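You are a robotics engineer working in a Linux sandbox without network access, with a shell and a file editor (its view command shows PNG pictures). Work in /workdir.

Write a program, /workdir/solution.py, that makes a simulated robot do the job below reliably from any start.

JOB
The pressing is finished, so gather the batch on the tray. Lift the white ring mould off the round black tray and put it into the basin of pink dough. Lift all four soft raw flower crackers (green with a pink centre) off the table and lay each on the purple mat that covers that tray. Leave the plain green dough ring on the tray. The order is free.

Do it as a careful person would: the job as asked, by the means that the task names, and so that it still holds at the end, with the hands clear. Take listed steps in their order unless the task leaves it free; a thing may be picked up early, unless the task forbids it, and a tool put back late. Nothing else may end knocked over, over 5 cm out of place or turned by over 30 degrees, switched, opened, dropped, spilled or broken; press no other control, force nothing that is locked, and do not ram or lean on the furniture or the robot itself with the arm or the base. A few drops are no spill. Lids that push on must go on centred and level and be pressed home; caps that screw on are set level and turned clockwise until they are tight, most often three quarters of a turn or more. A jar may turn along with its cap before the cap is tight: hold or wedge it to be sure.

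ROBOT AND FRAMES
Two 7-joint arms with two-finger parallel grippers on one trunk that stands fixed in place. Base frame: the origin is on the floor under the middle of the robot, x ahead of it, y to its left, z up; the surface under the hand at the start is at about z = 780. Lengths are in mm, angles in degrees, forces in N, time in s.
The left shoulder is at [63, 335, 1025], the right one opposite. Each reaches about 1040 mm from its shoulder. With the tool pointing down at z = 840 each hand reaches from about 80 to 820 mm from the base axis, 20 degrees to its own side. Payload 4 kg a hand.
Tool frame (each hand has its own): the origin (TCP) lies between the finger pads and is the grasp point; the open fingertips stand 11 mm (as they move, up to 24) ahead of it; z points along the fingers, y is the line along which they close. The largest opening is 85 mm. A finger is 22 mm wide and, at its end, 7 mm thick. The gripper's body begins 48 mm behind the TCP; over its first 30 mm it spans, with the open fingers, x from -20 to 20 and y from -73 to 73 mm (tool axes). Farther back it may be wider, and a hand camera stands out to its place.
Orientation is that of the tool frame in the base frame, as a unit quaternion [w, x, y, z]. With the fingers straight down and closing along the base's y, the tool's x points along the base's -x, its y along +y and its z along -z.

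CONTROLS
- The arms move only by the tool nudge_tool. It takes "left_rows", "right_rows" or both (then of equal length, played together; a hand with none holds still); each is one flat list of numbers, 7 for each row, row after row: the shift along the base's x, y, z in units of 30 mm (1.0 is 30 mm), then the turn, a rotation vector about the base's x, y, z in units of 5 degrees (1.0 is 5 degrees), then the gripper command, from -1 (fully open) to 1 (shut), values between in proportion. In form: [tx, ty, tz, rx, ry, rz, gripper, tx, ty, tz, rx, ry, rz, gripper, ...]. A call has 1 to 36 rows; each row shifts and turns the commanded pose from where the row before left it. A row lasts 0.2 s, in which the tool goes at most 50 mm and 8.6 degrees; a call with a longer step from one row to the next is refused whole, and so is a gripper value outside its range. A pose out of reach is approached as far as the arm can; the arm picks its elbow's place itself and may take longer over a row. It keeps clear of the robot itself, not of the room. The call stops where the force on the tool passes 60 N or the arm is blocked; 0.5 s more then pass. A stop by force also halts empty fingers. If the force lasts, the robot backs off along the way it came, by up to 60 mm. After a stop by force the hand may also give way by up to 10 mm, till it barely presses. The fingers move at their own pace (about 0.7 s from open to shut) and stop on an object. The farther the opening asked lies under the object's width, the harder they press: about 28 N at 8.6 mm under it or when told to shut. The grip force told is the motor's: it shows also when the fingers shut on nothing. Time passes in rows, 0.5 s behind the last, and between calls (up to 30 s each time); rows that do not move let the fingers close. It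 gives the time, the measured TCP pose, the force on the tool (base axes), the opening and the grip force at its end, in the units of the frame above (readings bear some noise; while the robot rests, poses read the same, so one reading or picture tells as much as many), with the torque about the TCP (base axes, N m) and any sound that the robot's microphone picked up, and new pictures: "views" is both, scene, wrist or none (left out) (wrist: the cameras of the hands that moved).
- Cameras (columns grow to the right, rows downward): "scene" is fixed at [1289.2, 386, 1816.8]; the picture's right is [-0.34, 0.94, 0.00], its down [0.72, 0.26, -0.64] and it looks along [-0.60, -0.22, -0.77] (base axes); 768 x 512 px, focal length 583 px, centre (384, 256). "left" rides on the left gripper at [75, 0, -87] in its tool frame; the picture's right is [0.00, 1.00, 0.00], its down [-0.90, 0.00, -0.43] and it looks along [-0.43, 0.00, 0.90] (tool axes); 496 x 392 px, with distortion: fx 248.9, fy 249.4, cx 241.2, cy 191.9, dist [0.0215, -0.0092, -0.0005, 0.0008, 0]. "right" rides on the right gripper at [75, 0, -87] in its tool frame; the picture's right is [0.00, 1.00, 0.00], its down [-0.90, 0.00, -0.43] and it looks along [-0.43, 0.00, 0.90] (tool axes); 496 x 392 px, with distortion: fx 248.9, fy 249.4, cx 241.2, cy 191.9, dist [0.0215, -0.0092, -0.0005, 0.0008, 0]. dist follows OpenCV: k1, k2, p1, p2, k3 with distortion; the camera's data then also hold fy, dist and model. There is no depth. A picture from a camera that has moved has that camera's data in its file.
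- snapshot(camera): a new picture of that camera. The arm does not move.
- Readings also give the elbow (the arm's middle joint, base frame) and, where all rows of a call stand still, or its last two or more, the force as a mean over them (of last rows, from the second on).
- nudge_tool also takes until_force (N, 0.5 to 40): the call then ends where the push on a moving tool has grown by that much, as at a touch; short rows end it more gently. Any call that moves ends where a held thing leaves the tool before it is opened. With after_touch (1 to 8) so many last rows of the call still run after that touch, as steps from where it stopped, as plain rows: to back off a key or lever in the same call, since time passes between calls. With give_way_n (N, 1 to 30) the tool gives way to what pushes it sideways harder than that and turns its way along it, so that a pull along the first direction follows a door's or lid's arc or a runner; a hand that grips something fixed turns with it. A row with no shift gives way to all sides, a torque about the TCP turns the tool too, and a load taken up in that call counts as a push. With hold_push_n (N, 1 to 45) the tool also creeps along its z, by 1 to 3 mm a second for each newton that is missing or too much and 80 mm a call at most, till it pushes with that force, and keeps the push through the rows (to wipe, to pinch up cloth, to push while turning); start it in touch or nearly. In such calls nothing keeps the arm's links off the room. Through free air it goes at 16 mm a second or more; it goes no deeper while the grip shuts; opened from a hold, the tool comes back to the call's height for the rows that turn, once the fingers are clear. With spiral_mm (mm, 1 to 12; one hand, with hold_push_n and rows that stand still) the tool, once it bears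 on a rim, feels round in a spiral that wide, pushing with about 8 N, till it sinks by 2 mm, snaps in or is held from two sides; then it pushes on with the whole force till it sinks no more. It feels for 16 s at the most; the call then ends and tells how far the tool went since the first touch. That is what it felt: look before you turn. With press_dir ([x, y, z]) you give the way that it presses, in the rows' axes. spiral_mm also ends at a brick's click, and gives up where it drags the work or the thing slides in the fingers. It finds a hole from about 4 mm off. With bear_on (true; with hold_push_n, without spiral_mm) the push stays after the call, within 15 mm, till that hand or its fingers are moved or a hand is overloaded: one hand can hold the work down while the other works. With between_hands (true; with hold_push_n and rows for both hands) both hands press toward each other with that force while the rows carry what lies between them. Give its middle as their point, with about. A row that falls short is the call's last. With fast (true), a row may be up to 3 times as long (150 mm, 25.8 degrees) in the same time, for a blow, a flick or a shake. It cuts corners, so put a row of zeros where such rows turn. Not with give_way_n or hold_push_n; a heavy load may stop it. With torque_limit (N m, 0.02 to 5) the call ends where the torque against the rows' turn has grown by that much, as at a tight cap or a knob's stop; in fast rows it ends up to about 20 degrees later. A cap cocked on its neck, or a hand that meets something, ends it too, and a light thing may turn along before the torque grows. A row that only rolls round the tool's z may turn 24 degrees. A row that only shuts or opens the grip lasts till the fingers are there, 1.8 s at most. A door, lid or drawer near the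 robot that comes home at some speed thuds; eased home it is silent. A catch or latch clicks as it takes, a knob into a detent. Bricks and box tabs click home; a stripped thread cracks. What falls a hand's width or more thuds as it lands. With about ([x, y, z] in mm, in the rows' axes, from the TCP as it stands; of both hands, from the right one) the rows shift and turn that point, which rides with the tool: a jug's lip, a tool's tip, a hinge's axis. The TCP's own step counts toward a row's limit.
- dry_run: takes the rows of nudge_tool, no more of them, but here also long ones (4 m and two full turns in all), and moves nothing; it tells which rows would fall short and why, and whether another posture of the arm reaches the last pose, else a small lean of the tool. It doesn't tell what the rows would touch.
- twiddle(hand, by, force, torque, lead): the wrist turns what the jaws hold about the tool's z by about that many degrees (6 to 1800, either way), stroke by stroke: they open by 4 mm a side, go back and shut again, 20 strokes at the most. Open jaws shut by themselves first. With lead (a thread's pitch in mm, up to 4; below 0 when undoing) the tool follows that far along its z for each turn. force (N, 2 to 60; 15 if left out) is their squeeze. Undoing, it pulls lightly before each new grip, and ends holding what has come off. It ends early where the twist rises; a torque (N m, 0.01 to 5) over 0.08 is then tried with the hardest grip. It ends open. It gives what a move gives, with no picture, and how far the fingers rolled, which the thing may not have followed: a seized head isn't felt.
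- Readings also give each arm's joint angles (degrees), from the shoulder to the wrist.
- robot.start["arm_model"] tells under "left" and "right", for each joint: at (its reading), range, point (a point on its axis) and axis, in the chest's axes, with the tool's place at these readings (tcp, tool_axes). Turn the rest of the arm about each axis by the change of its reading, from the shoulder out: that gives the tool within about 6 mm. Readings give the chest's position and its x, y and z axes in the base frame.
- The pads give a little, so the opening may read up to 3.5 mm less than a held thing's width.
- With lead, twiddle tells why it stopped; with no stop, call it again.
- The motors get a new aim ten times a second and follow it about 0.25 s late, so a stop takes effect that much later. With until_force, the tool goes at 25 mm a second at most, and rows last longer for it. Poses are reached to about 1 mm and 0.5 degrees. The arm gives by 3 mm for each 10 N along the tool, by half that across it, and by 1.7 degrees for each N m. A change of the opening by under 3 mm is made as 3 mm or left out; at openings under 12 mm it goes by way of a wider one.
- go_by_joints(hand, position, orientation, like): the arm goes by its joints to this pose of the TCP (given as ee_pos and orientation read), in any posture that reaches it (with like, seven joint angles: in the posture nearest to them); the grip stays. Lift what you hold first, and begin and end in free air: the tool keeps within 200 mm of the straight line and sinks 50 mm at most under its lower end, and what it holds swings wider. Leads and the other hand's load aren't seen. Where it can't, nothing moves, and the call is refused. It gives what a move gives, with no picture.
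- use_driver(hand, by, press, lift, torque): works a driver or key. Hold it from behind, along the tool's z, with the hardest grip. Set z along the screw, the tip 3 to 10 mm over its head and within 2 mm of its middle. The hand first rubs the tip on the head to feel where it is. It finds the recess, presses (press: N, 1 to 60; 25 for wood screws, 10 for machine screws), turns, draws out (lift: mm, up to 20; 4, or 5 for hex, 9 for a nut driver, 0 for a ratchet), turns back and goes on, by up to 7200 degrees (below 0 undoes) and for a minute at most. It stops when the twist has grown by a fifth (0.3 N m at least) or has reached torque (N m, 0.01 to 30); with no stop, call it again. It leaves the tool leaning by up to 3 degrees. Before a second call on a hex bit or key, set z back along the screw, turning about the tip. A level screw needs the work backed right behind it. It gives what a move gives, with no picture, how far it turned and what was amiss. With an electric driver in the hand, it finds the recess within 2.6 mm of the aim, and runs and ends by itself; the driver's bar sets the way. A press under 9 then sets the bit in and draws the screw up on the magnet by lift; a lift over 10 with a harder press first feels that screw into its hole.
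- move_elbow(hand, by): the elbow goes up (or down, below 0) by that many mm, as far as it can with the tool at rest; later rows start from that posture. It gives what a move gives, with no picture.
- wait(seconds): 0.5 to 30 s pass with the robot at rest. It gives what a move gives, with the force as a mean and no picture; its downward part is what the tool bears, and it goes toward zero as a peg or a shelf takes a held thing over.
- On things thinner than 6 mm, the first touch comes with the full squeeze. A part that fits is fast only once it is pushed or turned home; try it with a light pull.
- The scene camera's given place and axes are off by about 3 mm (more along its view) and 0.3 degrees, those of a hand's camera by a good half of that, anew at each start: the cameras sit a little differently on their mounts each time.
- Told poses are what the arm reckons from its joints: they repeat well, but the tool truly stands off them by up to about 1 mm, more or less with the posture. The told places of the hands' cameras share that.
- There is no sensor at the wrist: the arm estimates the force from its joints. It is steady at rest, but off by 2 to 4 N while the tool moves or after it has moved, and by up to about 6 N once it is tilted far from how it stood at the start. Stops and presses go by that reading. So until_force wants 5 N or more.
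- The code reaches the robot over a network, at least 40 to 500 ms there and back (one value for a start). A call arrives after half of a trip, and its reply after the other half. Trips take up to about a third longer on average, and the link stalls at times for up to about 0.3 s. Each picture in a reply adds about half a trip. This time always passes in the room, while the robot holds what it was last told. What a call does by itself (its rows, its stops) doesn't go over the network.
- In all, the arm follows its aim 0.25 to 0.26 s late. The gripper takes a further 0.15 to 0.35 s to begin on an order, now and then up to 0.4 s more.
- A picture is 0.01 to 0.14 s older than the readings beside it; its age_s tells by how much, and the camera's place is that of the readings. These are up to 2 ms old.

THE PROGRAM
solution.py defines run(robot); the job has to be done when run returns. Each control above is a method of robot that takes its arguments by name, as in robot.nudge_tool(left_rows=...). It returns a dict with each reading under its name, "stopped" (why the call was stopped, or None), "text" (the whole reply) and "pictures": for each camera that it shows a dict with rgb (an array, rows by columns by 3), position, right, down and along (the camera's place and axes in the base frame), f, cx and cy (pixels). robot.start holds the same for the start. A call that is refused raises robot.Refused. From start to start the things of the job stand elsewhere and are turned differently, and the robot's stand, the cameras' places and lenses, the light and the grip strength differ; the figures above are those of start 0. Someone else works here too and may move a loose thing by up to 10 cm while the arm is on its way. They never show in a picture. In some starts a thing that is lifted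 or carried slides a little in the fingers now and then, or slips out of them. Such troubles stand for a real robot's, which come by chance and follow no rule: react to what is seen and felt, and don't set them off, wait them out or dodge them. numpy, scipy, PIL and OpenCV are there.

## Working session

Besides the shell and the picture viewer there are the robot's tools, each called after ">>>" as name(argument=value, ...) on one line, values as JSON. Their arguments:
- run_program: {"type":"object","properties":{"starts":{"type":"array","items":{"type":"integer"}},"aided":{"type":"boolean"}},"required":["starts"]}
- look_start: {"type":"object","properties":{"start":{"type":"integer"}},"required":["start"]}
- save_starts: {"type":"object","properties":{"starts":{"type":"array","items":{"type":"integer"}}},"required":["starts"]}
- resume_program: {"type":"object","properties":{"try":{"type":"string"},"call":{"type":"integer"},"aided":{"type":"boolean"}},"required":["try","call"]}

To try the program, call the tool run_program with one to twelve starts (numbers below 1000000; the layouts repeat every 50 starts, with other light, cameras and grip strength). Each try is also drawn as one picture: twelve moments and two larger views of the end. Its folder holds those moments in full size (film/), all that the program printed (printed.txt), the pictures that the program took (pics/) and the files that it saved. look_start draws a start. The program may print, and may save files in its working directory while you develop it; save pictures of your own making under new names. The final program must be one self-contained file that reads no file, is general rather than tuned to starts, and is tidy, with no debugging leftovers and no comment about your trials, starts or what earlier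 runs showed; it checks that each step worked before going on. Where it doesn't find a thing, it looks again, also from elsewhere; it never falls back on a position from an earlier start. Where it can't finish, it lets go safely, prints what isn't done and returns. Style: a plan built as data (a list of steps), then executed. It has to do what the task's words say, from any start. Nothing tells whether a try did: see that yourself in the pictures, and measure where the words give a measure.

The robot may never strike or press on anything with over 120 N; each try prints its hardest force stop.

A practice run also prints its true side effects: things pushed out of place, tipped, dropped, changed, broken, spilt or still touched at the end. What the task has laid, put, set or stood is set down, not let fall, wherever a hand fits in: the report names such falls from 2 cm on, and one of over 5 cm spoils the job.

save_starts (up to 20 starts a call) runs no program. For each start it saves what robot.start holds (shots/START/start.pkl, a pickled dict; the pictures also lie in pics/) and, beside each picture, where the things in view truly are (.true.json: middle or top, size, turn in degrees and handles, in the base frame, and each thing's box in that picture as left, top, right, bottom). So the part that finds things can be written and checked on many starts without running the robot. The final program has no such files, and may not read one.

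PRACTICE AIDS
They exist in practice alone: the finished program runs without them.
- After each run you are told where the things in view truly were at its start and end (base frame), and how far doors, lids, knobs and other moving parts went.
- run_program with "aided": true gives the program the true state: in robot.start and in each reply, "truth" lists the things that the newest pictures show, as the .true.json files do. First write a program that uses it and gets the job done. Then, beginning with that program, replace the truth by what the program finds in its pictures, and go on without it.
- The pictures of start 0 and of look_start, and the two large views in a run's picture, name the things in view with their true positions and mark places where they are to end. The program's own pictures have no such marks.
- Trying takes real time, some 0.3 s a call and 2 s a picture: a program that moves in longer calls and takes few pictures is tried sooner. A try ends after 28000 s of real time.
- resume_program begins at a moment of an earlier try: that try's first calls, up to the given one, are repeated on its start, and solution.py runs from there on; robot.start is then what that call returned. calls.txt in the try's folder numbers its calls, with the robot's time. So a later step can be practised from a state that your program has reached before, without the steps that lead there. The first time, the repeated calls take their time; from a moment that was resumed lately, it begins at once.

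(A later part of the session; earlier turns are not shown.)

```bash
cd /workdir && ls && cat mk.sh final.sh && wc -l dev/p*.py && cat dev/p1_head.py
```

```text
dev
dev_bak_023
dev_bak_029
dev_bak_040
dev_bak_056
final.sh
mk.sh
pics
runs
shots
solution.py
start0
v
cd /workdir; cat dev/p1_head.py dev/p2_vision.py dev/p3_arm.py dev/p4_job.py $@ > solution.py; python3 -c "import ast;ast.parse(open('solution.py').read())"
cd /workdir; sh mk.sh; python3 - <<'P'
import re
s=open('solution.py').read()
s=s.replace('''    def note(self, *tags):
        pass

''','')
s=re.sub(r'(?m)^ *self\.note\(.*\n','',s)
assert 'note' not in s
open('solution.py','w').write(s); compile(s,'s','exec')
P
   41 dev/p1_head.py
  224 dev/p2_vision.py
  150 dev/p3_arm.py
  547 dev/p4_job.py
   19 dev/p8_bench.py
    3 dev/p8_cfg.py
   36 dev/p8_drop.py
   11 dev/p8_exp.py
   34 dev/p9_dev.py
   15 dev/pick.py
 1080 total
"""Put the ring mould into the basin of pink dough and lay the four crackers on the tray.

Lengths are in mm and angles in degrees, in the robot's base frame.
"""
from collections import namedtuple

import cv2
import numpy as np
from scipy import ndimage
from scipy.spatial.transform import Rotation

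# Sizes of the things; heights are above what they stand on.
TABLE_Z = 780.0
MAT_HEIGHT, MAT_RADIUS, TRAY_RADIUS = 56.0, 198.0, 212.0
MOULD_HEIGHT, MOULD_RADIUS = 16.0, 47.3
BASIN_HEIGHT, BASIN_RADIUS, FLOOR_HEIGHT, FLOOR_RADIUS = 163.0, 213.0, 7.0, 128.0
CRACKER_HEIGHT, CRACKER_RADIUS, CRACKERS = 6.0, 46.0, 4
MAT_Z = TABLE_Z + MAT_HEIGHT

# The robot and the part of the table in front of it.
OPEN, FINGER_WIDTH, NEAREST, REACH = 85.0, 22.0, 270.0, 720.0
SHOULDER = {"left": np.array([60.0, 330.0]), "right": np.array([60.0, -330.0])}
SHOULDER_Z, HAND_LENGTH, WRIST_RANGE = 1025.0, 310.0, (250.0, 722.0)
REST = {"left": np.array([400.0, 450.0]), "right": np.array([400.0, -450.0])}
REST_JOINTS = [-19.0, 10.0, 0.0, 90.0, 0.0, 80.0, 19.0]
YAWS, GRIP_YAWS = np.arange(100.0, 281.0, 10.0), np.arange(110.0, 261.0, 10.0)
HIGH_Z, REST_Z = TABLE_Z + 300, TABLE_Z + 340
WORK_CENTRE, WORK_HALF = np.array([550.0, 0.0]), 800.0

# How the things are handled.
LANDING_ROLL, RIM_PUSH, WIDEST, CRACKER_GRIP = 9.0, 6.0, 95.0, 56.0
STRIP_ROLL, STRIP_OPENING = 20.0, 34.0
SPOT_RADIUS, LAID_RADIUS = 90.0, 120.0
OVER_RIM_Z = TABLE_Z + BASIN_HEIGHT + 55
CARRY_Z = MAT_Z + 25
MOULD_FIT = 0.32
TRIES = 6


class Trouble(Exception):
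    """A part of a step did not work out."""
```

```bash
cd /workdir && cat dev/p3_arm.py
```

```text
# ---------------------------------------------------------------- arms

class Pose(namedtuple("Pose", "x y z yaw roll lean opening", defaults=(0.0, 0.0, OPEN))):
    """A hand, placed by the point midway between its fingertips.

    At yaw 0 the jaws close along the base's y and the camera looks along x. Roll raises the finger
    on the +y side; lean points the fingers the way that the camera looks.
    """

    @property
    def xy(self):
        return np.array(self[:2])

    @property
    def rotation(self):
        return Rotation.from_euler("ZXY", [self.yaw, self.roll, 180 - self.lean], degrees=True)

    @property
    def tcp(self):
        """The fingers swing on links, so their tips stand farther ahead as they close."""
        ahead = np.sqrt(57.15 ** 2 - (self.opening / 2 - 5.4) ** 2) - 32.5
        return np.array(self[:3]) - self.rotation.apply([0, 0, ahead])

    def but(self, xy=None, **changes):
        if xy is not None:
            changes.update(x=xy[0], y=xy[1])
        return self._replace(**changes)

    def fingertip(self, side):
        """Inner edge of the fingertip on the tool's +y (side 1) or -y (side -1)."""
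        return np.array(self[:3]) + self.rotation.apply([0, side * self.opening / 2, 0])

    def with_fingertip(self, side, point):
        x, y, z = np.array(self[:3]) + point - self.fingertip(side)
        return self.but(x=x, y=y, z=z)

    def blend(self, other, count):
        return [Pose(*values) for values in np.linspace(self, other, count + 1)[1:]]


def turn_between(a, b):
    return np.degrees((b.rotation * a.rotation.inv()).as_rotvec())


def path_through(start, waypoints, step, turn=8.0):
    """Poses from the start through the waypoints, at most `step` and `turn` apart."""
    path = [start]
    for goal in waypoints:
        last = path[-1]
        count = max(norm(goal.tcp - last.tcp) / step, np.abs(np.subtract(goal, last)[3:6]).sum() / turn)
        path += last.blend(goal, max(1, int(np.ceil(count - 1e-6))))
    return path[1:]


class Arm:
    def __init__(self, robot, side):
        self.robot, self.side, self.reply = robot, side, robot.start
        self.pose = Pose(0.0, 0.0, 0.0, 0.0)
        self.pose = self.measured()
        self.picture = self.load = None

    def read(self, name):
        return self.reply[f"{self.side}_{name}"]

    def measured(self):
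        w, x, y, z = self.read("orientation")
        level = Rotation.from_quat([x, y, z, w]) * Rotation.from_euler("y", -180, degrees=True)
        yaw, roll, pitch = level.as_euler("ZXY", degrees=True)
        yaw += 360 * round((self.pose.yaw - yaw) / 360)
        pose = Pose(0.0, 0.0, 0.0, yaw, roll, -pitch, self.pose.opening)
        x, y, z = np.array(self.read("ee_pos")) - pose.tcp
        return pose.but(x=x, y=y, z=z)

    def rows(self, path):
        values = []
        for a, b in zip([self.pose] + path, path):
            values += [*(b.tcp - a.tcp) / 30, *turn_between(a, b) / 5, np.clip(1 - 2 * b.opening / OPEN, -1, 1)]
        return {f"{self.side}_rows": [float(v) for v in values]}

    def in_range(self, *poses):
        """Whether these poses leave the elbow neither stretched nor folded to its end."""
        wrists = [pose.tcp - pose.rotation.apply([0, 0, HAND_LENGTH]) for pose in poses]
        return all(WRIST_RANGE[0] < norm(wrist - [*SHOULDER[self.side], SHOULDER_Z]) < WRIST_RANGE[1] for wrist in wrists)

    def reaches(self, *waypoints):
        path = path_through(self.pose, waypoints, 250, 45)
        return self.in_range(*waypoints[1:]) and "fall short" not in self.robot.dry_run(**self.rows(path))["text"]

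    def go(self, *waypoints, step=45.0, look=False):
        """Move through the waypoints; with `look`, the hand's camera takes a picture at the end."""
        path = path_through(self.pose, waypoints, step)
        while path:
            part, path = path[:36], path[36:]
            self.reply = self.robot.nudge_tool(**self.rows(part), views="wrist" if look and not path else "none")
            self.pose, now = part[-1], self.measured()
            if self.reply["stopped"] or "out of reach" in self.reply["text"]:
                self.pose = now
                raise Trouble(self.reply["stopped"] or f"the {self.side} hand fell short of its goal")
        if look:
            pictures = self.reply["pictures"]
            if self.side not in pictures:
                pictures = self.robot.snapshot(camera=self.side)["pictures"]
            self.picture = pictures[self.side]

    def feel_down(self, depth, force=5.0):
        """Sink by `depth` at most and stop at a touch; tells whether there was one."""
        path = path_through(self.pose, [self.pose.but(z=self.pose.z - depth)], 3.0)
        for first in range(0, len(path), 36):
            part = path[first:first + 36]
            self.reply = self.robot.nudge_tool(**self.rows(part), until_force=force)
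            self.pose = part[-1]
            if self.reply["stopped"] or self.measured().z > self.pose.z + 2.5:
                self.pose = self.pose.but(z=self.measured().z)
                return True
        return False

    def jaw_path(self, opening, start=None):
        """Poses that work the jaws slowly while the fingertips keep their height."""
        start = start or self.pose
        count = max(1, int(abs(opening - start.opening) / 3.8))
        return start.blend(start.but(opening=opening), count)

    def rest(self):
        """Rise, and go aside into a posture that leaves every joint room to turn."""
        rest = Pose(*REST[self.side], REST_Z, 180.0, opening=self.pose.opening)
        if self.pose.z < HIGH_Z:
            inward = (SHOULDER[self.side] - self.pose.xy) * 0.1
            self.go(self.pose.but(z=max(self.pose.z, MAT_Z + 90)), self.pose.but(self.pose.xy + inward, z=HIGH_Z))
        x, y, z, w = rest.rotation.as_quat()
        self.reply = self.robot.go_by_joints(hand=self.side, position=rest.tcp.tolist(),
                                             orientation=[w, x, y, z], like=REST_JOINTS)
        self.pose = rest
        if self.reply["stopped"] or norm(self.measured().tcp - rest.tcp) > 10:
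            self.pose = self.measured()
            raise Trouble(f"the {self.side} arm did not reach its resting place")

    def look_over(self, xy, z=HIGH_Z, yaw=None):
        """Look down on a place with open jaws from this height; gives the picture."""
        yaw = self.pose.yaw if yaw is None else yaw
        clear = MAT_Z + 60
        start = self.pose.but(z=max(self.pose.z, clear))
        for yaw in sorted(YAWS[::3], key=lambda other: abs(other - yaw)):
            view = Pose(*(xy - heading(yaw) * 0.17 * (z - TABLE_Z)), z, yaw)
            route = [start, view.but(z=max(z, clear)), view]
            if self.reaches(*route):
                self.go(*route, look=True)
                return self.picture
        raise Trouble(f"the {self.side} hand cannot look at {np.round(xy)}")
```

```bash
cd /workdir && cat dev/p4_job.py
```

```text
# ---------------------------------------------------------------- the job

def spread_spots(tray, taken, count):
    """Places near the tray's middle for `count` crackers, as far from each other and the taken ones as can be."""
    grid = np.mgrid[-100:101:5, -100:101:5].reshape(2, -1).T
    grid = tray + grid[np.linalg.norm(grid, axis=1) <= SPOT_RADIUS]
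    best_room, best = -1.0, None
    for turn in range(0, 360, 15):
        spots = list(tray + SPOT_RADIUS * heading(turn + 72.0 * np.arange(count)))
        for index in list(range(count)) * 8:
            others = np.array(taken + spots[:index] + spots[index + 1:]).reshape(-1, 2)
            crowding = (np.linalg.norm(grid[:, None] - others, axis=2) / 100 + 0.01) ** -8.0
            spots[index] = grid[np.argmin(crowding.sum(1))]
        room = min([norm(a - b) for i, a in enumerate(spots) for b in taken + spots[:i]], default=0.0)
        if room > best_room:
            best_room, best = room, spots
    return best


def finger_room(xy, yaw, reach, rounds):
    """Least gap between the green rounds and fingers that stand `reach` to either side of xy."""
    fingers = [xy + side * reach * heading(yaw + 90) for side in (-1, 1)]
    return min([norm(finger - other) - CRACKER_RADIUS for finger in fingers for other in rounds], default=99.0)


class Job:
    """What is known of the things, and the moves that handle them."""

    def __init__(self, robot):
        self.robot = robot
        self.left, self.right = Arm(robot, "left"), Arm(robot, "right")
        self.tray = self.basin = self.ring = self.spot = self.origin = None
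        self.mould_in_basin = False
        self.on_tray, self.laid, self.strays, self.on_table = [], [], [], []
        self.places_tried, self.grips_tried = [], []
        self.setbacks = 0

    # ---- looking

    @property
    def view_yaw(self):
        """The side from which the hands look; it changes with every setback."""
        return (190.0, 130.0, 250.0)[self.setbacks % 3]

    def scene(self):
        return self.robot.snapshot(camera="scene")["pictures"]["scene"]

    def survey(self):
        """Find the tray and the basin with the scene camera; after a setback, with the hands' cameras first."""
        pictures = [self.scene(), *[self.robot.start["pictures"][side] for side in ("left", "right")]]
        if self.setbacks:
            over_tray = self.right.look_over(WORK_CENTRE - [100, 0], REST_Z, self.view_yaw)
            self.right.rest()
            leftward = self.left.look_over(WORK_CENTRE + [100, 150 + 100 * (self.setbacks % 3)], REST_Z, YAWS[0])
            self.left.rest()
            pictures[1:] = [over_tray]
            pictures.insert(0, leftward)
        self.tray = find_tray(pictures)
        self.basin = next((xy for xy in map(find_basin, pictures) if xy is not None), None)
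        if not self.surveyed():
            raise Trouble("the tray or the basin is not to be seen")

    def surveyed(self):
        return self.tray is not None and self.basin is not None

    def look_at_tray(self, arm):
        picture = arm.look_over(self.tray, yaw=self.view_yaw)
        tray = find_tray([picture])
        if tray is None:
            tray = find_tray([picture, self.scene()])
        if tray is None:
            raise Trouble("the tray is not to be seen")
        tray = self.tray = tray if norm(tray - self.tray) > 18 else self.tray
        self.on_tray = [xy for xy in find_rounds(picture, tray, 280, MAT_Z + CRACKER_HEIGHT) if norm(xy - tray) < MAT_RADIUS + 5]
        if not self.on_tray:
            raise Trouble("the green ring is not to be seen")
        ring = min(self.on_tray, key=lambda xy: 0 if self.ring is None else norm(xy - tray - self.ring))
        self.ring = ring - tray
        crackers = [xy for xy in self.on_tray if xy is not ring]
        self.laid = [xy for xy in crackers if norm(xy - tray) < LAID_RADIUS]
        self.strays = [xy for xy in crackers if norm(xy - tray) >= LAID_RADIUS]
        self.note("tray")
        return picture

    def table_crackers(self, picture, least=0.65):
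        found = []
        for xy in find_rounds(picture, SHOULDER["right"], REACH + 60, TABLE_Z + CRACKER_HEIGHT, least):
            eye = picture["position"]
            over_tray = xy + (eye[:2] - xy) * MAT_HEIGHT / (eye[2] - TABLE_Z - CRACKER_HEIGHT)
            if norm(over_tray - self.tray) > MAT_RADIUS and norm(xy - SHOULDER["right"]) < REACH:
                found.append(xy)
        return found

    def look_at_table(self):
        """Find the crackers on the table with the hand's camera, led by the scene camera."""
        guesses = self.on_table or self.table_crackers(self.scene()) or [REST["right"]]
        beside_tray = self.tray + (TRAY_RADIUS + 60) * heading(bearing(REST["right"] - self.tray))
        for place in [np.mean(guesses, 0), *guesses, beside_tray]:
            self.on_table = self.table_crackers(self.right.look_over(place, yaw=self.view_yaw))
            if self.on_table:
                return
        if not self.strays:
            self.on_table = self.table_crackers(self.right.picture, least=0.25)[:1]

    def look_into_basin(self):
        """Find the basin anew, a free spot in it, and whether the mould is there."""
        arm = self.left
        if not self.surveyed():
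            self.survey()
        for _ in range(3):
            out = self.basin - SHOULDER["left"]
            view = Pose(*(self.basin - 30 * out / norm(out)), REST_Z - 20, bearing(out) + 180, lean=-25.0)
            expected, self.basin = self.basin, None
            arm.go(arm.pose.but(z=max(arm.pose.z, OVER_RIM_Z)), view, look=True)
            self.basin = find_basin(arm.picture)
            if self.basin is None:
                raise Trouble("the basin is not to be seen")
            if norm(self.basin - expected) < 50:
                break
        self.spot = find_bare_floor(arm.picture, self.basin)
        self.mould_in_basin = white_loop_in(arm.picture, self.basin)
        self.note("basin")

    def note(self, *tags):
        pass

    # ---- the mould

    def locate_mould(self):
        """The mould's middle and the height of what it lies on: the mat or else the table."""
        picture = self.look_at_tray(self.left)
        way = bearing(self.basin - self.tray)
        for turn in (0, 60, -60, None):
            on_mat = *find_mould(picture, self.tray, TRAY_RADIUS, MAT_Z + MOULD_HEIGHT), MAT_Z
            on_table = *find_mould(picture, self.tray, 500, TABLE_Z + MOULD_HEIGHT), TABLE_Z
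            xy, score, surface = max(on_mat, on_table, key=lambda found: found[1])
            self.note("mould?", on_mat, on_table)
            if score > MOULD_FIT and norm(xy - self.basin) > BASIN_RADIUS:
                return xy, surface
            if turn is not None:
                picture = self.left.look_over(self.tray + (TRAY_RADIUS + 60) * heading(way + turn), yaw=self.view_yaw)
        raise Trouble("the mould is not to be seen")

    def mould_near(self, xy, half, surface):
        xy, score = find_mould(self.left.picture, xy, half, surface + MOULD_HEIGHT, 1.0)
        self.note("mould", xy, score)
        if score < MOULD_FIT:
            raise Trouble("the mould is no longer where it was")
        return xy

    def check_mould_held(self):
        self.note("width", self.left.read("width"))
        if not 2.0 < self.left.read("width") < 10.0:
            raise Trouble("the mould is not between the fingers")

    def take_mould(self, side, basin_yaw):
        """Pinch the mould's wall on this side of the hand, well above the mat, and lift it."""
        arm = self.left
        xy, surface = self.locate_mould()
        arm.look_over(xy, MAT_Z + 130)
        xy = self.mould_near(xy, 130, surface)
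        low = surface + 8.5

        def grip_at(xy, yaw):
            return Pose(*(xy + side * MOULD_RADIUS * heading(yaw + 90)), low, yaw, lean=-12.0, opening=34.0)

        def cost(yaw):
            wall = grip_at(xy, yaw).xy
            room = finger_room(wall, yaw, 24, self.on_tray)
            if surface < MAT_Z:
                room = min(norm(wall - self.tray) - TRAY_RADIUS - 50, norm(wall - self.basin) - BASIN_RADIUS - 70)
            return max(0, 25 - room) + 0.02 * abs(yaw - basin_yaw)

        for yaw in sorted(YAWS, key=cost):
            if arm.reaches(grip_at(xy, yaw).but(z=arm.pose.z), grip_at(xy, yaw)):
                break
        else:
            raise Trouble("the mould is out of reach")
        arm.go(grip_at(xy, yaw).but(z=arm.pose.z), grip_at(xy, yaw).but(z=low + 26), step=30, look=True)
        xy = self.mould_near(xy, 30, surface)
        grip = grip_at(xy, yaw)
        raised = grip.but(z=low + 35, opening=0.0)
        arm.go(*[raised] * 3, look=True)
        undisturbed = arm.picture
        for higher in (0.0, 2.5) * 4:
            arm.go(*[grip.but(z=low + higher + 18)] * 3)
            if arm.feel_down(18, force=8.0):
                raise Trouble("a finger came down on something")
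            arm.load = "mould"
            arm.go(*arm.jaw_path(14.0), *[arm.pose.but(opening=0.0)] * 4)
            self.check_mould_held()
            arm.go(raised, raised, step=10, look=True)
            self.check_mould_held()
            self.note("area", mat_change(undisturbed, arm.picture, xy))
            if surface < MAT_Z or mat_change(undisturbed, arm.picture, xy) < 0.13:
                return
            arm.go(raised.but(z=low + higher + 2), step=8)
            arm.go(*[arm.pose.but(opening=grip.opening)] * 4)
            arm.load = None
        raise Trouble("the mat clings to the mould")

    def set_down_mould(self):
        arm = self.left
        if arm.read("width") > 2.0 and not arm.feel_down(arm.pose.z - TABLE_Z):
            raise Trouble("the mould found nothing to rest on")
        self.note("touch", arm.pose.z, arm.read("wrist_force"), arm.read("width"))
        arm.go(*[arm.pose.but(opening=26.0)] * 4)
        arm.load = None
        arm.go(arm.pose.but(z=arm.pose.z + 40), step=10)

    def move_mould(self):
        arm = self.left
        self.look_into_basin()
        if self.mould_in_basin:
            return
        yaw = arm.pose.yaw
        side = 1 if (self.basin - self.spot) @ heading(yaw + 90) > 0 else -1
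        offset = side * MOULD_RADIUS * heading(yaw + 90)
        seen_at = find_basin(self.scene())
        self.take_mould(side, yaw)
        for lean in (12.0, 16.0, 20.0, 25.0, 30.0):
            over = Pose(*(self.basin + offset), OVER_RIM_Z, yaw, lean=-lean, opening=0.0)
            inside = over.but(self.spot + offset, z=TABLE_Z + 75)
            if arm.in_range(over, inside):
                break
        else:
            raise Trouble("the basin is out of reach")
        towards = (arm.pose.xy - self.basin) / norm(arm.pose.xy - self.basin)
        arm.go(arm.pose.but(z=max(arm.pose.z, MAT_Z + 40)),
               over.but(self.basin + towards * (BASIN_RADIUS + 110), lean=arm.pose.lean), over, step=40)
        self.check_mould_held()
        now_at = find_basin(self.scene())
        self.note("over", lean, seen_at, now_at)
        if seen_at is not None and now_at is not None and norm(now_at - seen_at) > 25:
            self.basin, inside = self.basin + now_at - seen_at, inside.but(inside.xy + now_at - seen_at)
            arm.go(over.but(self.basin + offset))
        arm.go(inside, step=25)
        self.check_mould_held()
        self.set_down_mould()
        arm.go(arm.pose.but(self.basin, z=OVER_RIM_Z))
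        self.look_into_basin()
        arm.rest()

    # ---- the crackers

    def outline_near(self, xy, surface):
        outline = find_outline(self.right.picture, xy, surface + CRACKER_HEIGHT)
        if outline is None:
            raise Trouble("the cracker is no longer where it was")
        return outline

    def push_from_shoulder(self, xy):
        """With the back of a finger, slide a cracker that lies too close to the shoulder away; gives its new place."""
        arm = self.right
        out = bearing(xy - SHOULDER["right"])
        side = 1 if out < 0 else -1
        behind = Pose(*(xy - heading(out) * (CRACKER_RADIUS + 17)), TABLE_Z + 12, out + 180 + 88 * side, -22.0 * side, opening=0.0)
        route = [behind.but(xy, z=arm.pose.z), behind.but(z=TABLE_Z + 35), behind]
        if not arm.reaches(*route):
            raise Trouble("the cracker is out of reach")
        arm.go(*route, step=20)
        if not arm.feel_down(16):
            raise Trouble("the fingers did not find the table")
        self.note("push", arm.pose.z, xy)
        low = arm.pose.but(z=arm.pose.z + 0.8)
        end = SHOULDER["right"] + heading(out) * (NEAREST + 6 - CRACKER_RADIUS)
        back = low.but(end - 15 * heading(out))
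        arm.go(low, low.but(end), back, back.but(z=TABLE_Z + 30), step=6)
        self.note("pushed")
        return end + heading(out) * CRACKER_RADIUS

    def draw_from_tray(self, xy):
        """With the fingertips on top, slide a cracker out from the tray's rim; gives its new place."""
        arm = self.right
        angle = bearing(xy - self.tray)
        grip = self.tray + heading(angle) * max(norm(xy - self.tray), TRAY_RADIUS + 28)
        way = heading(max(angle, -110)) * (TRAY_RADIUS + 90 - norm(xy - self.tray))
        above = Pose(*grip, MAT_Z + 20, YAWS[0] + (angle - YAWS[0]) % 180, opening=0.0)
        route = [above.but(z=arm.pose.z), above]
        if not arm.reaches(*route, above.but(grip + way, z=TABLE_Z)):
            raise Trouble("the cracker is out of reach")
        arm.go(*route, step=30)
        arm.feel_down(above.z - TABLE_Z - 5)
        self.note("draw", arm.pose.z, xy - self.tray)
        foot = above.but(grip + heading(angle) * (arm.pose.z - TABLE_Z - 5), z=TABLE_Z + 5)
        end = foot.but(foot.xy + way)
        arm.go(foot, end, end.but(z=TABLE_Z + 30), step=6)
        self.note("pushed")
        return xy + way

    def make_room(self, xy):
        """Slide a cracker away from where no hand fits round it."""
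        if norm(xy - self.tray) < TRAY_RADIUS + 80:
            return self.draw_from_tray(xy)
        if norm(xy - SHOULDER["right"]) < NEAREST:
            return self.push_from_shoulder(xy)
        raise Trouble("the cracker is out of reach")

    def choose_grip(self, outline, surface, others):
        """The best yaw for the jaws and the side of the finger that comes down first, if any is in reach."""
        arm = self.right
        earlier = [(yaw, side) for xy, yaw, side in self.grips_tried if norm(xy - outline.middle) < 30]

        def cost(grip):
            yaw, side = grip
            width, middle = outline.span(yaw)
            across = heading(yaw + 90)
            hand = middle + np.array([75 * across, -75 * across, -45 * heading(yaw), 15 * heading(yaw)])
            rim_gap = min((np.linalg.norm(hand - self.tray, axis=1) - TRAY_RADIUS) * (1 if surface < MAT_Z else -1))
            repeats = sum(side == old_side and abs(yaw - old_yaw) < 25 for old_yaw, old_side in earlier)
            return (max(0, width - WIDEST) + max(0, 8 - finger_room(middle + 4 * side * across, yaw, 50, others))
                    + 3 * max(0, 25 - rim_gap) + 6 * repeats)

        grips = sorted(((yaw, side) for yaw in GRIP_YAWS for side in (1, -1)), key=cost)
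        worst = cost(grips[0]) + 2 + 5 * (self.tries_at(outline.middle) > 1)
        for yaw, side in grips:
            low = Pose(*outline.middle, surface, yaw)
            if cost((yaw, side)) < worst and arm.reaches(low.but(z=arm.pose.z), low.but(roll=-LANDING_ROLL * side), low):
                self.grips_tried.append((outline.middle, yaw, side))
                return yaw, side
        return None

    def plan_grip(self, xy, surface, others):
        """Look at the cracker from close by, making room round it if need be; gives its outline and the grip."""
        if surface < MAT_Z and norm(xy - self.tray) < TRAY_RADIUS + 45:
            xy = self.make_room(xy)
        for may_push in (surface < MAT_Z, False):
            self.right.look_over(xy, surface + 80)
            outline = self.outline_near(xy, surface)
            grip = self.choose_grip(outline, surface, others)
            if grip is not None:
                return outline, grip
            if not may_push:
                raise Trouble("the cracker is out of reach")
            xy = self.make_room(outline.middle)

    def take_cracker(self, xy, surface, others):
        """Squeeze the cracker's rim from two sides with the fingertips on the surface."""
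        arm = self.right
        outline, (yaw, side) = self.plan_grip(xy, surface, others)
        low = Pose(*outline.middle, surface + 25, yaw)
        arm.go(low.but(z=arm.pose.z), low, step=20, look=True)
        width, middle = self.outline_near(outline.middle, surface).span(yaw)
        across = heading(yaw + 90)
        tilted = low.but(roll=-LANDING_ROLL * side)
        arm.go(tilted.with_fingertip(side, [*(middle + side * across * (width / 2 + 4.5)), surface + 9]))
        touched = arm.feel_down(15)
        felt = arm.pose.fingertip(side)[2] - 0.5
        self.note("felt", side, felt, bool(arm.reply["stopped"]), arm.read("wrist_force")[2], width, yaw, np.round(middle - self.tray))
        if not touched or abs(felt - surface) > 3:
            raise Trouble("the finger did not come down on the bare surface")
        rim = [*(middle + side * across * (width / 2 - RIM_PUSH)), felt + 0.3]
        level = low.with_fingertip(side, rim).but(z=felt - (0.8 if surface < MAT_Z else -0.3))
        arm.load, self.origin = "cracker", (middle, surface)
        arm.go(tilted.with_fingertip(side, rim), *tilted.with_fingertip(side, rim).blend(level, 6), step=3)
        self.note("level")
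        arm.go(*arm.jaw_path(CRACKER_GRIP), look=True)
        self.check_cracker_held()

    def green_share(self, middle, half):
        """How green a patch level with the fingertips is; both pairs count along the camera's way and across it."""
        pose = self.right.pose
        view = TopView(self.right.picture, pose.xy, 60, pose.z + 1, 1.0, blur=1.0)
        places = (view.xy - pose.xy) @ heading([pose.yaw, pose.yaw + 90]).T
        return float(view.green[np.all(np.abs(places - middle) < half, axis=-1)].mean())

    def dough_at_finger(self, side, along=-18):
        return self.green_share((along, side * (self.right.pose.opening / 2 - 5)), (14, 3.5))

    def check_cracker_held(self):
        """A cracker that is held flat shows at its near end and at either fingertip."""
        self.note("jaws", self.green_share((-34, 0), (7, 15)), self.dough_at_finger(-1), self.dough_at_finger(1))
        if self.green_share((-34, 0), (7, 15)) < 0.5 or min(map(self.dough_at_finger, (-1, 1))) < 0.25:
            raise Trouble("the cracker does not lie flat between the fingers")

    def fingers_on_dough(self):
        return [side for side in (-1, 1) if max(self.dough_at_finger(side), self.dough_at_finger(side, 0)) > 0.5]

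    def carry_cracker(self, spot):
        arm = self.right
        peeled, lifted = arm.pose.but(z=arm.pose.z + 18), arm.pose.but(z=CARRY_Z)

        def cost(yaw):
            room_to_strip = arm.in_range(*[Pose(*spot, MAT_Z, yaw, roll) for roll in (-STRIP_ROLL - 3, STRIP_ROLL + 3)])
            return max(0, 25 - finger_room(spot, yaw, 70, self.on_tray)) + 0.1 * abs(yaw - lifted.yaw) + 99 * (not room_to_strip)

        for path in (path_through(arm.pose, [peeled], 6) + path_through(peeled, [lifted], 16),
                     [lifted.but(spot, yaw=min(YAWS, key=cost))]):
            arm.go(*path, step=35, look=True)
            self.check_cracker_held()

    def set_down_cracker(self, surface):
        """Lay the cracker down while the jaws open, and free the fingers that the raw dough clings to."""
        arm = self.right
        arm.feel_down(arm.pose.z - surface - 11, force=6.0)
        self.note("down")
        arm.go(*arm.pose.blend(arm.pose.but(z=surface + 2.5, opening=OPEN), 7), look=True)
        self.note("open")
        strips = []
        while self.dough_clings(surface):
            if len(strips) > TRIES:
                raise Trouble("the cracker will not come off the finger")
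            # Changing fingers also presses a rim that was drawn out back into shape.
            strips.append(-strips[-1] if strips else max((-1, 1), key=lambda side: self.dough_at_finger(side, 0)))
            self.strip(strips[-1], surface)
        arm.load = None

    def dough_clings(self, surface):
        """Raise the hand by stages; tells whether the cracker comes along."""
        arm = self.right
        for height, least in ((24, 400), (48, 150)):
            before = arm.picture
            arm.go(arm.pose.but(z=arm.pose.z + 6), arm.pose.but(z=surface + height, roll=0.0), step=6, look=True)
            self.note("raised", height, dough_shift(before, arm.picture, arm.pose.xy, surface + CRACKER_HEIGHT), self.dough_at_finger(-1, 0), self.dough_at_finger(1, 0))
            if dough_shift(before, arm.picture, arm.pose.xy, surface + CRACKER_HEIGHT) > least:
                return True
        return False

    def strip(self, side, surface):
        """Hold the cracker's middle down with the free finger and draw the caught one out of its rim."""
        arm = self.right
        self.note("strip", side, 0)
        caught = np.array([*arm.pose.fingertip(side)[:2], surface + 12])
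        level = arm.pose.with_fingertip(side, caught)
        swings = [level.but(roll=-roll * side).with_fingertip(side, caught) for roll in np.arange(STRIP_ROLL, 0, -2)]
        tilted = next(filter(arm.in_range, swings), swings[-1])
        pressed = level.but(opening=STRIP_OPENING).with_fingertip(side, caught).but(z=surface + 7.5)
        swing = [pose.with_fingertip(side, caught) for pose in level.blend(tilted, 4) + arm.jaw_path(STRIP_OPENING, tilted)]
        arm.go(*path_through(arm.pose, [level], 6), *swing, *swing[-1].blend(pressed, 6), step=12)
        self.note("pressed")
        drawn = pressed.but(roll=12.0 * side, opening=OPEN)
        drawn = drawn if arm.in_range(drawn.with_fingertip(-side, pressed.fingertip(-side))) else drawn.but(roll=0.0)
        arm.go(*[pose.with_fingertip(-side, pressed.fingertip(-side)) for pose in pressed.blend(drawn, 12)], look=True)
        self.note("drawn")

    def give_up_cracker(self):
        """After a slip: if the cracker still hangs on, lay it flat on the mat or where it came from."""
        arm = self.right
        arm.go(arm.pose, look=True)
        if self.fingers_on_dough():
            xy, surface = (arm.pose.xy, MAT_Z) if norm(arm.pose.xy - self.tray) < LAID_RADIUS else self.origin
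            arm.go(arm.pose.but(xy), step=25, look=True)
            sides = self.fingers_on_dough()
            if sides:
                trail = 0.5 * (arm.pose.z - surface - 15) * sum(sides) * heading(arm.pose.yaw + 90)
                arm.go(arm.pose.but(xy + trail, z=min(arm.pose.z, surface + 20)), step=8)
                self.set_down_cracker(surface)
        arm.load = None

    def tries_at(self, xy):
        return sum(norm(xy - other) < 30 for other in self.places_tried)

    def awkwardness(self, xy):
        """Sort key: crackers that were tried in vain or that lie cramped go last; otherwise the nearest go first."""
        cramped = norm(xy - SHOULDER["right"]) < NEAREST or norm(xy - self.tray) < TRAY_RADIUS + 45
        return max(1, self.tries_at(xy)), cramped, norm(xy - self.tray)

    def move_cracker(self):
        self.look_at_table()
        if not self.on_table + self.strays:
            raise Trouble("no further cracker is to be seen")
        xy = min(self.on_table or self.strays, key=self.awkwardness)
        self.places_tried.append(xy)
        others = [other for other in self.on_table or self.on_tray if other is not xy]
        self.on_tray = [other for other in self.on_tray if other is not xy]
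        spots = spread_spots(self.tray, self.on_tray, max(1, CRACKERS - len(self.laid)))
        self.take_cracker(xy, TABLE_Z if self.on_table else MAT_Z, others)
        self.carry_cracker(max(spots, key=lambda spot: norm(spot - xy)))
        self.set_down_cracker(MAT_Z)
        self.look_at_tray(self.right)

    def clear_table(self):
        """Look once more where the crackers lay, and bring over one that is still there."""
        self.on_table = self.table_crackers(self.right.look_over(np.mean(self.on_table, 0), yaw=self.view_yaw))
        if self.on_table:
            self.move_cracker()

    # ---- the hands

    def rest_arms(self):
        self.left.rest()
        self.right.rest()

    def arms_at_rest(self):
        return all(norm(arm.pose.xy - REST[arm.side]) < 10 and arm.pose.yaw == 180 and not arm.load
                   for arm in (self.left, self.right))

    def let_go(self):
        if self.left.load:
            self.set_down_mould()
        if self.right.load:
            self.give_up_cracker()

    def take_stock(self):
        if self.tray is not None:
            self.look_at_tray(self.right)

    def recover(self):
        """After a setback: set down what is still held, see how the tray stands, and clear the view."""
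        self.setbacks += 1
        for action in [self.let_go] * TRIES + [self.rest_arms, self.take_stock, self.right.rest]:
            try:
                action()
            except (Trouble, self.robot.Refused) as trouble:
                print(f"Setback while recovering: {trouble}")


# ---------------------------------------------------------------- the plan

Step = namedtuple("Step", "goal action check")


def make_plan(job):
    return [
        Step("the arms are ready", job.rest_arms, job.arms_at_rest),
        Step("the tray and the basin are found", job.survey, job.surveyed),
        Step("the mould lies in the basin", job.move_mould, lambda: job.mould_in_basin),
        Step("the green ring is found", lambda: job.look_at_tray(job.right), lambda: job.ring is not None),
        *[Step(f"cracker {count} lies on the mat", job.move_cracker, lambda count=count: len(job.laid) >= count)
          for count in range(1, CRACKERS + 1)],
        Step("no cracker is left on the table", job.clear_table, lambda: not job.on_table),
        Step("the hands are clear", job.rest_arms, job.arms_at_rest),
    ]


def carry_out(step, job):
    """Try a step until its check holds; tells whether it did."""
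    for _ in range(TRIES):
        if step.check():
            break
        try:
            step.action()
        except (Trouble, job.robot.Refused) as trouble:
            print(f"Setback before {step.goal}: {trouble}")
            job.recover()
    return step.check()


def run(robot):
    job = Job(robot)
    plan = make_plan(job)
    for index, step in enumerate(plan):
        if not carry_out(step, job):
            print("Not done:", "; ".join(later.goal for later in plan[index:] if not later.check()))
            return
```

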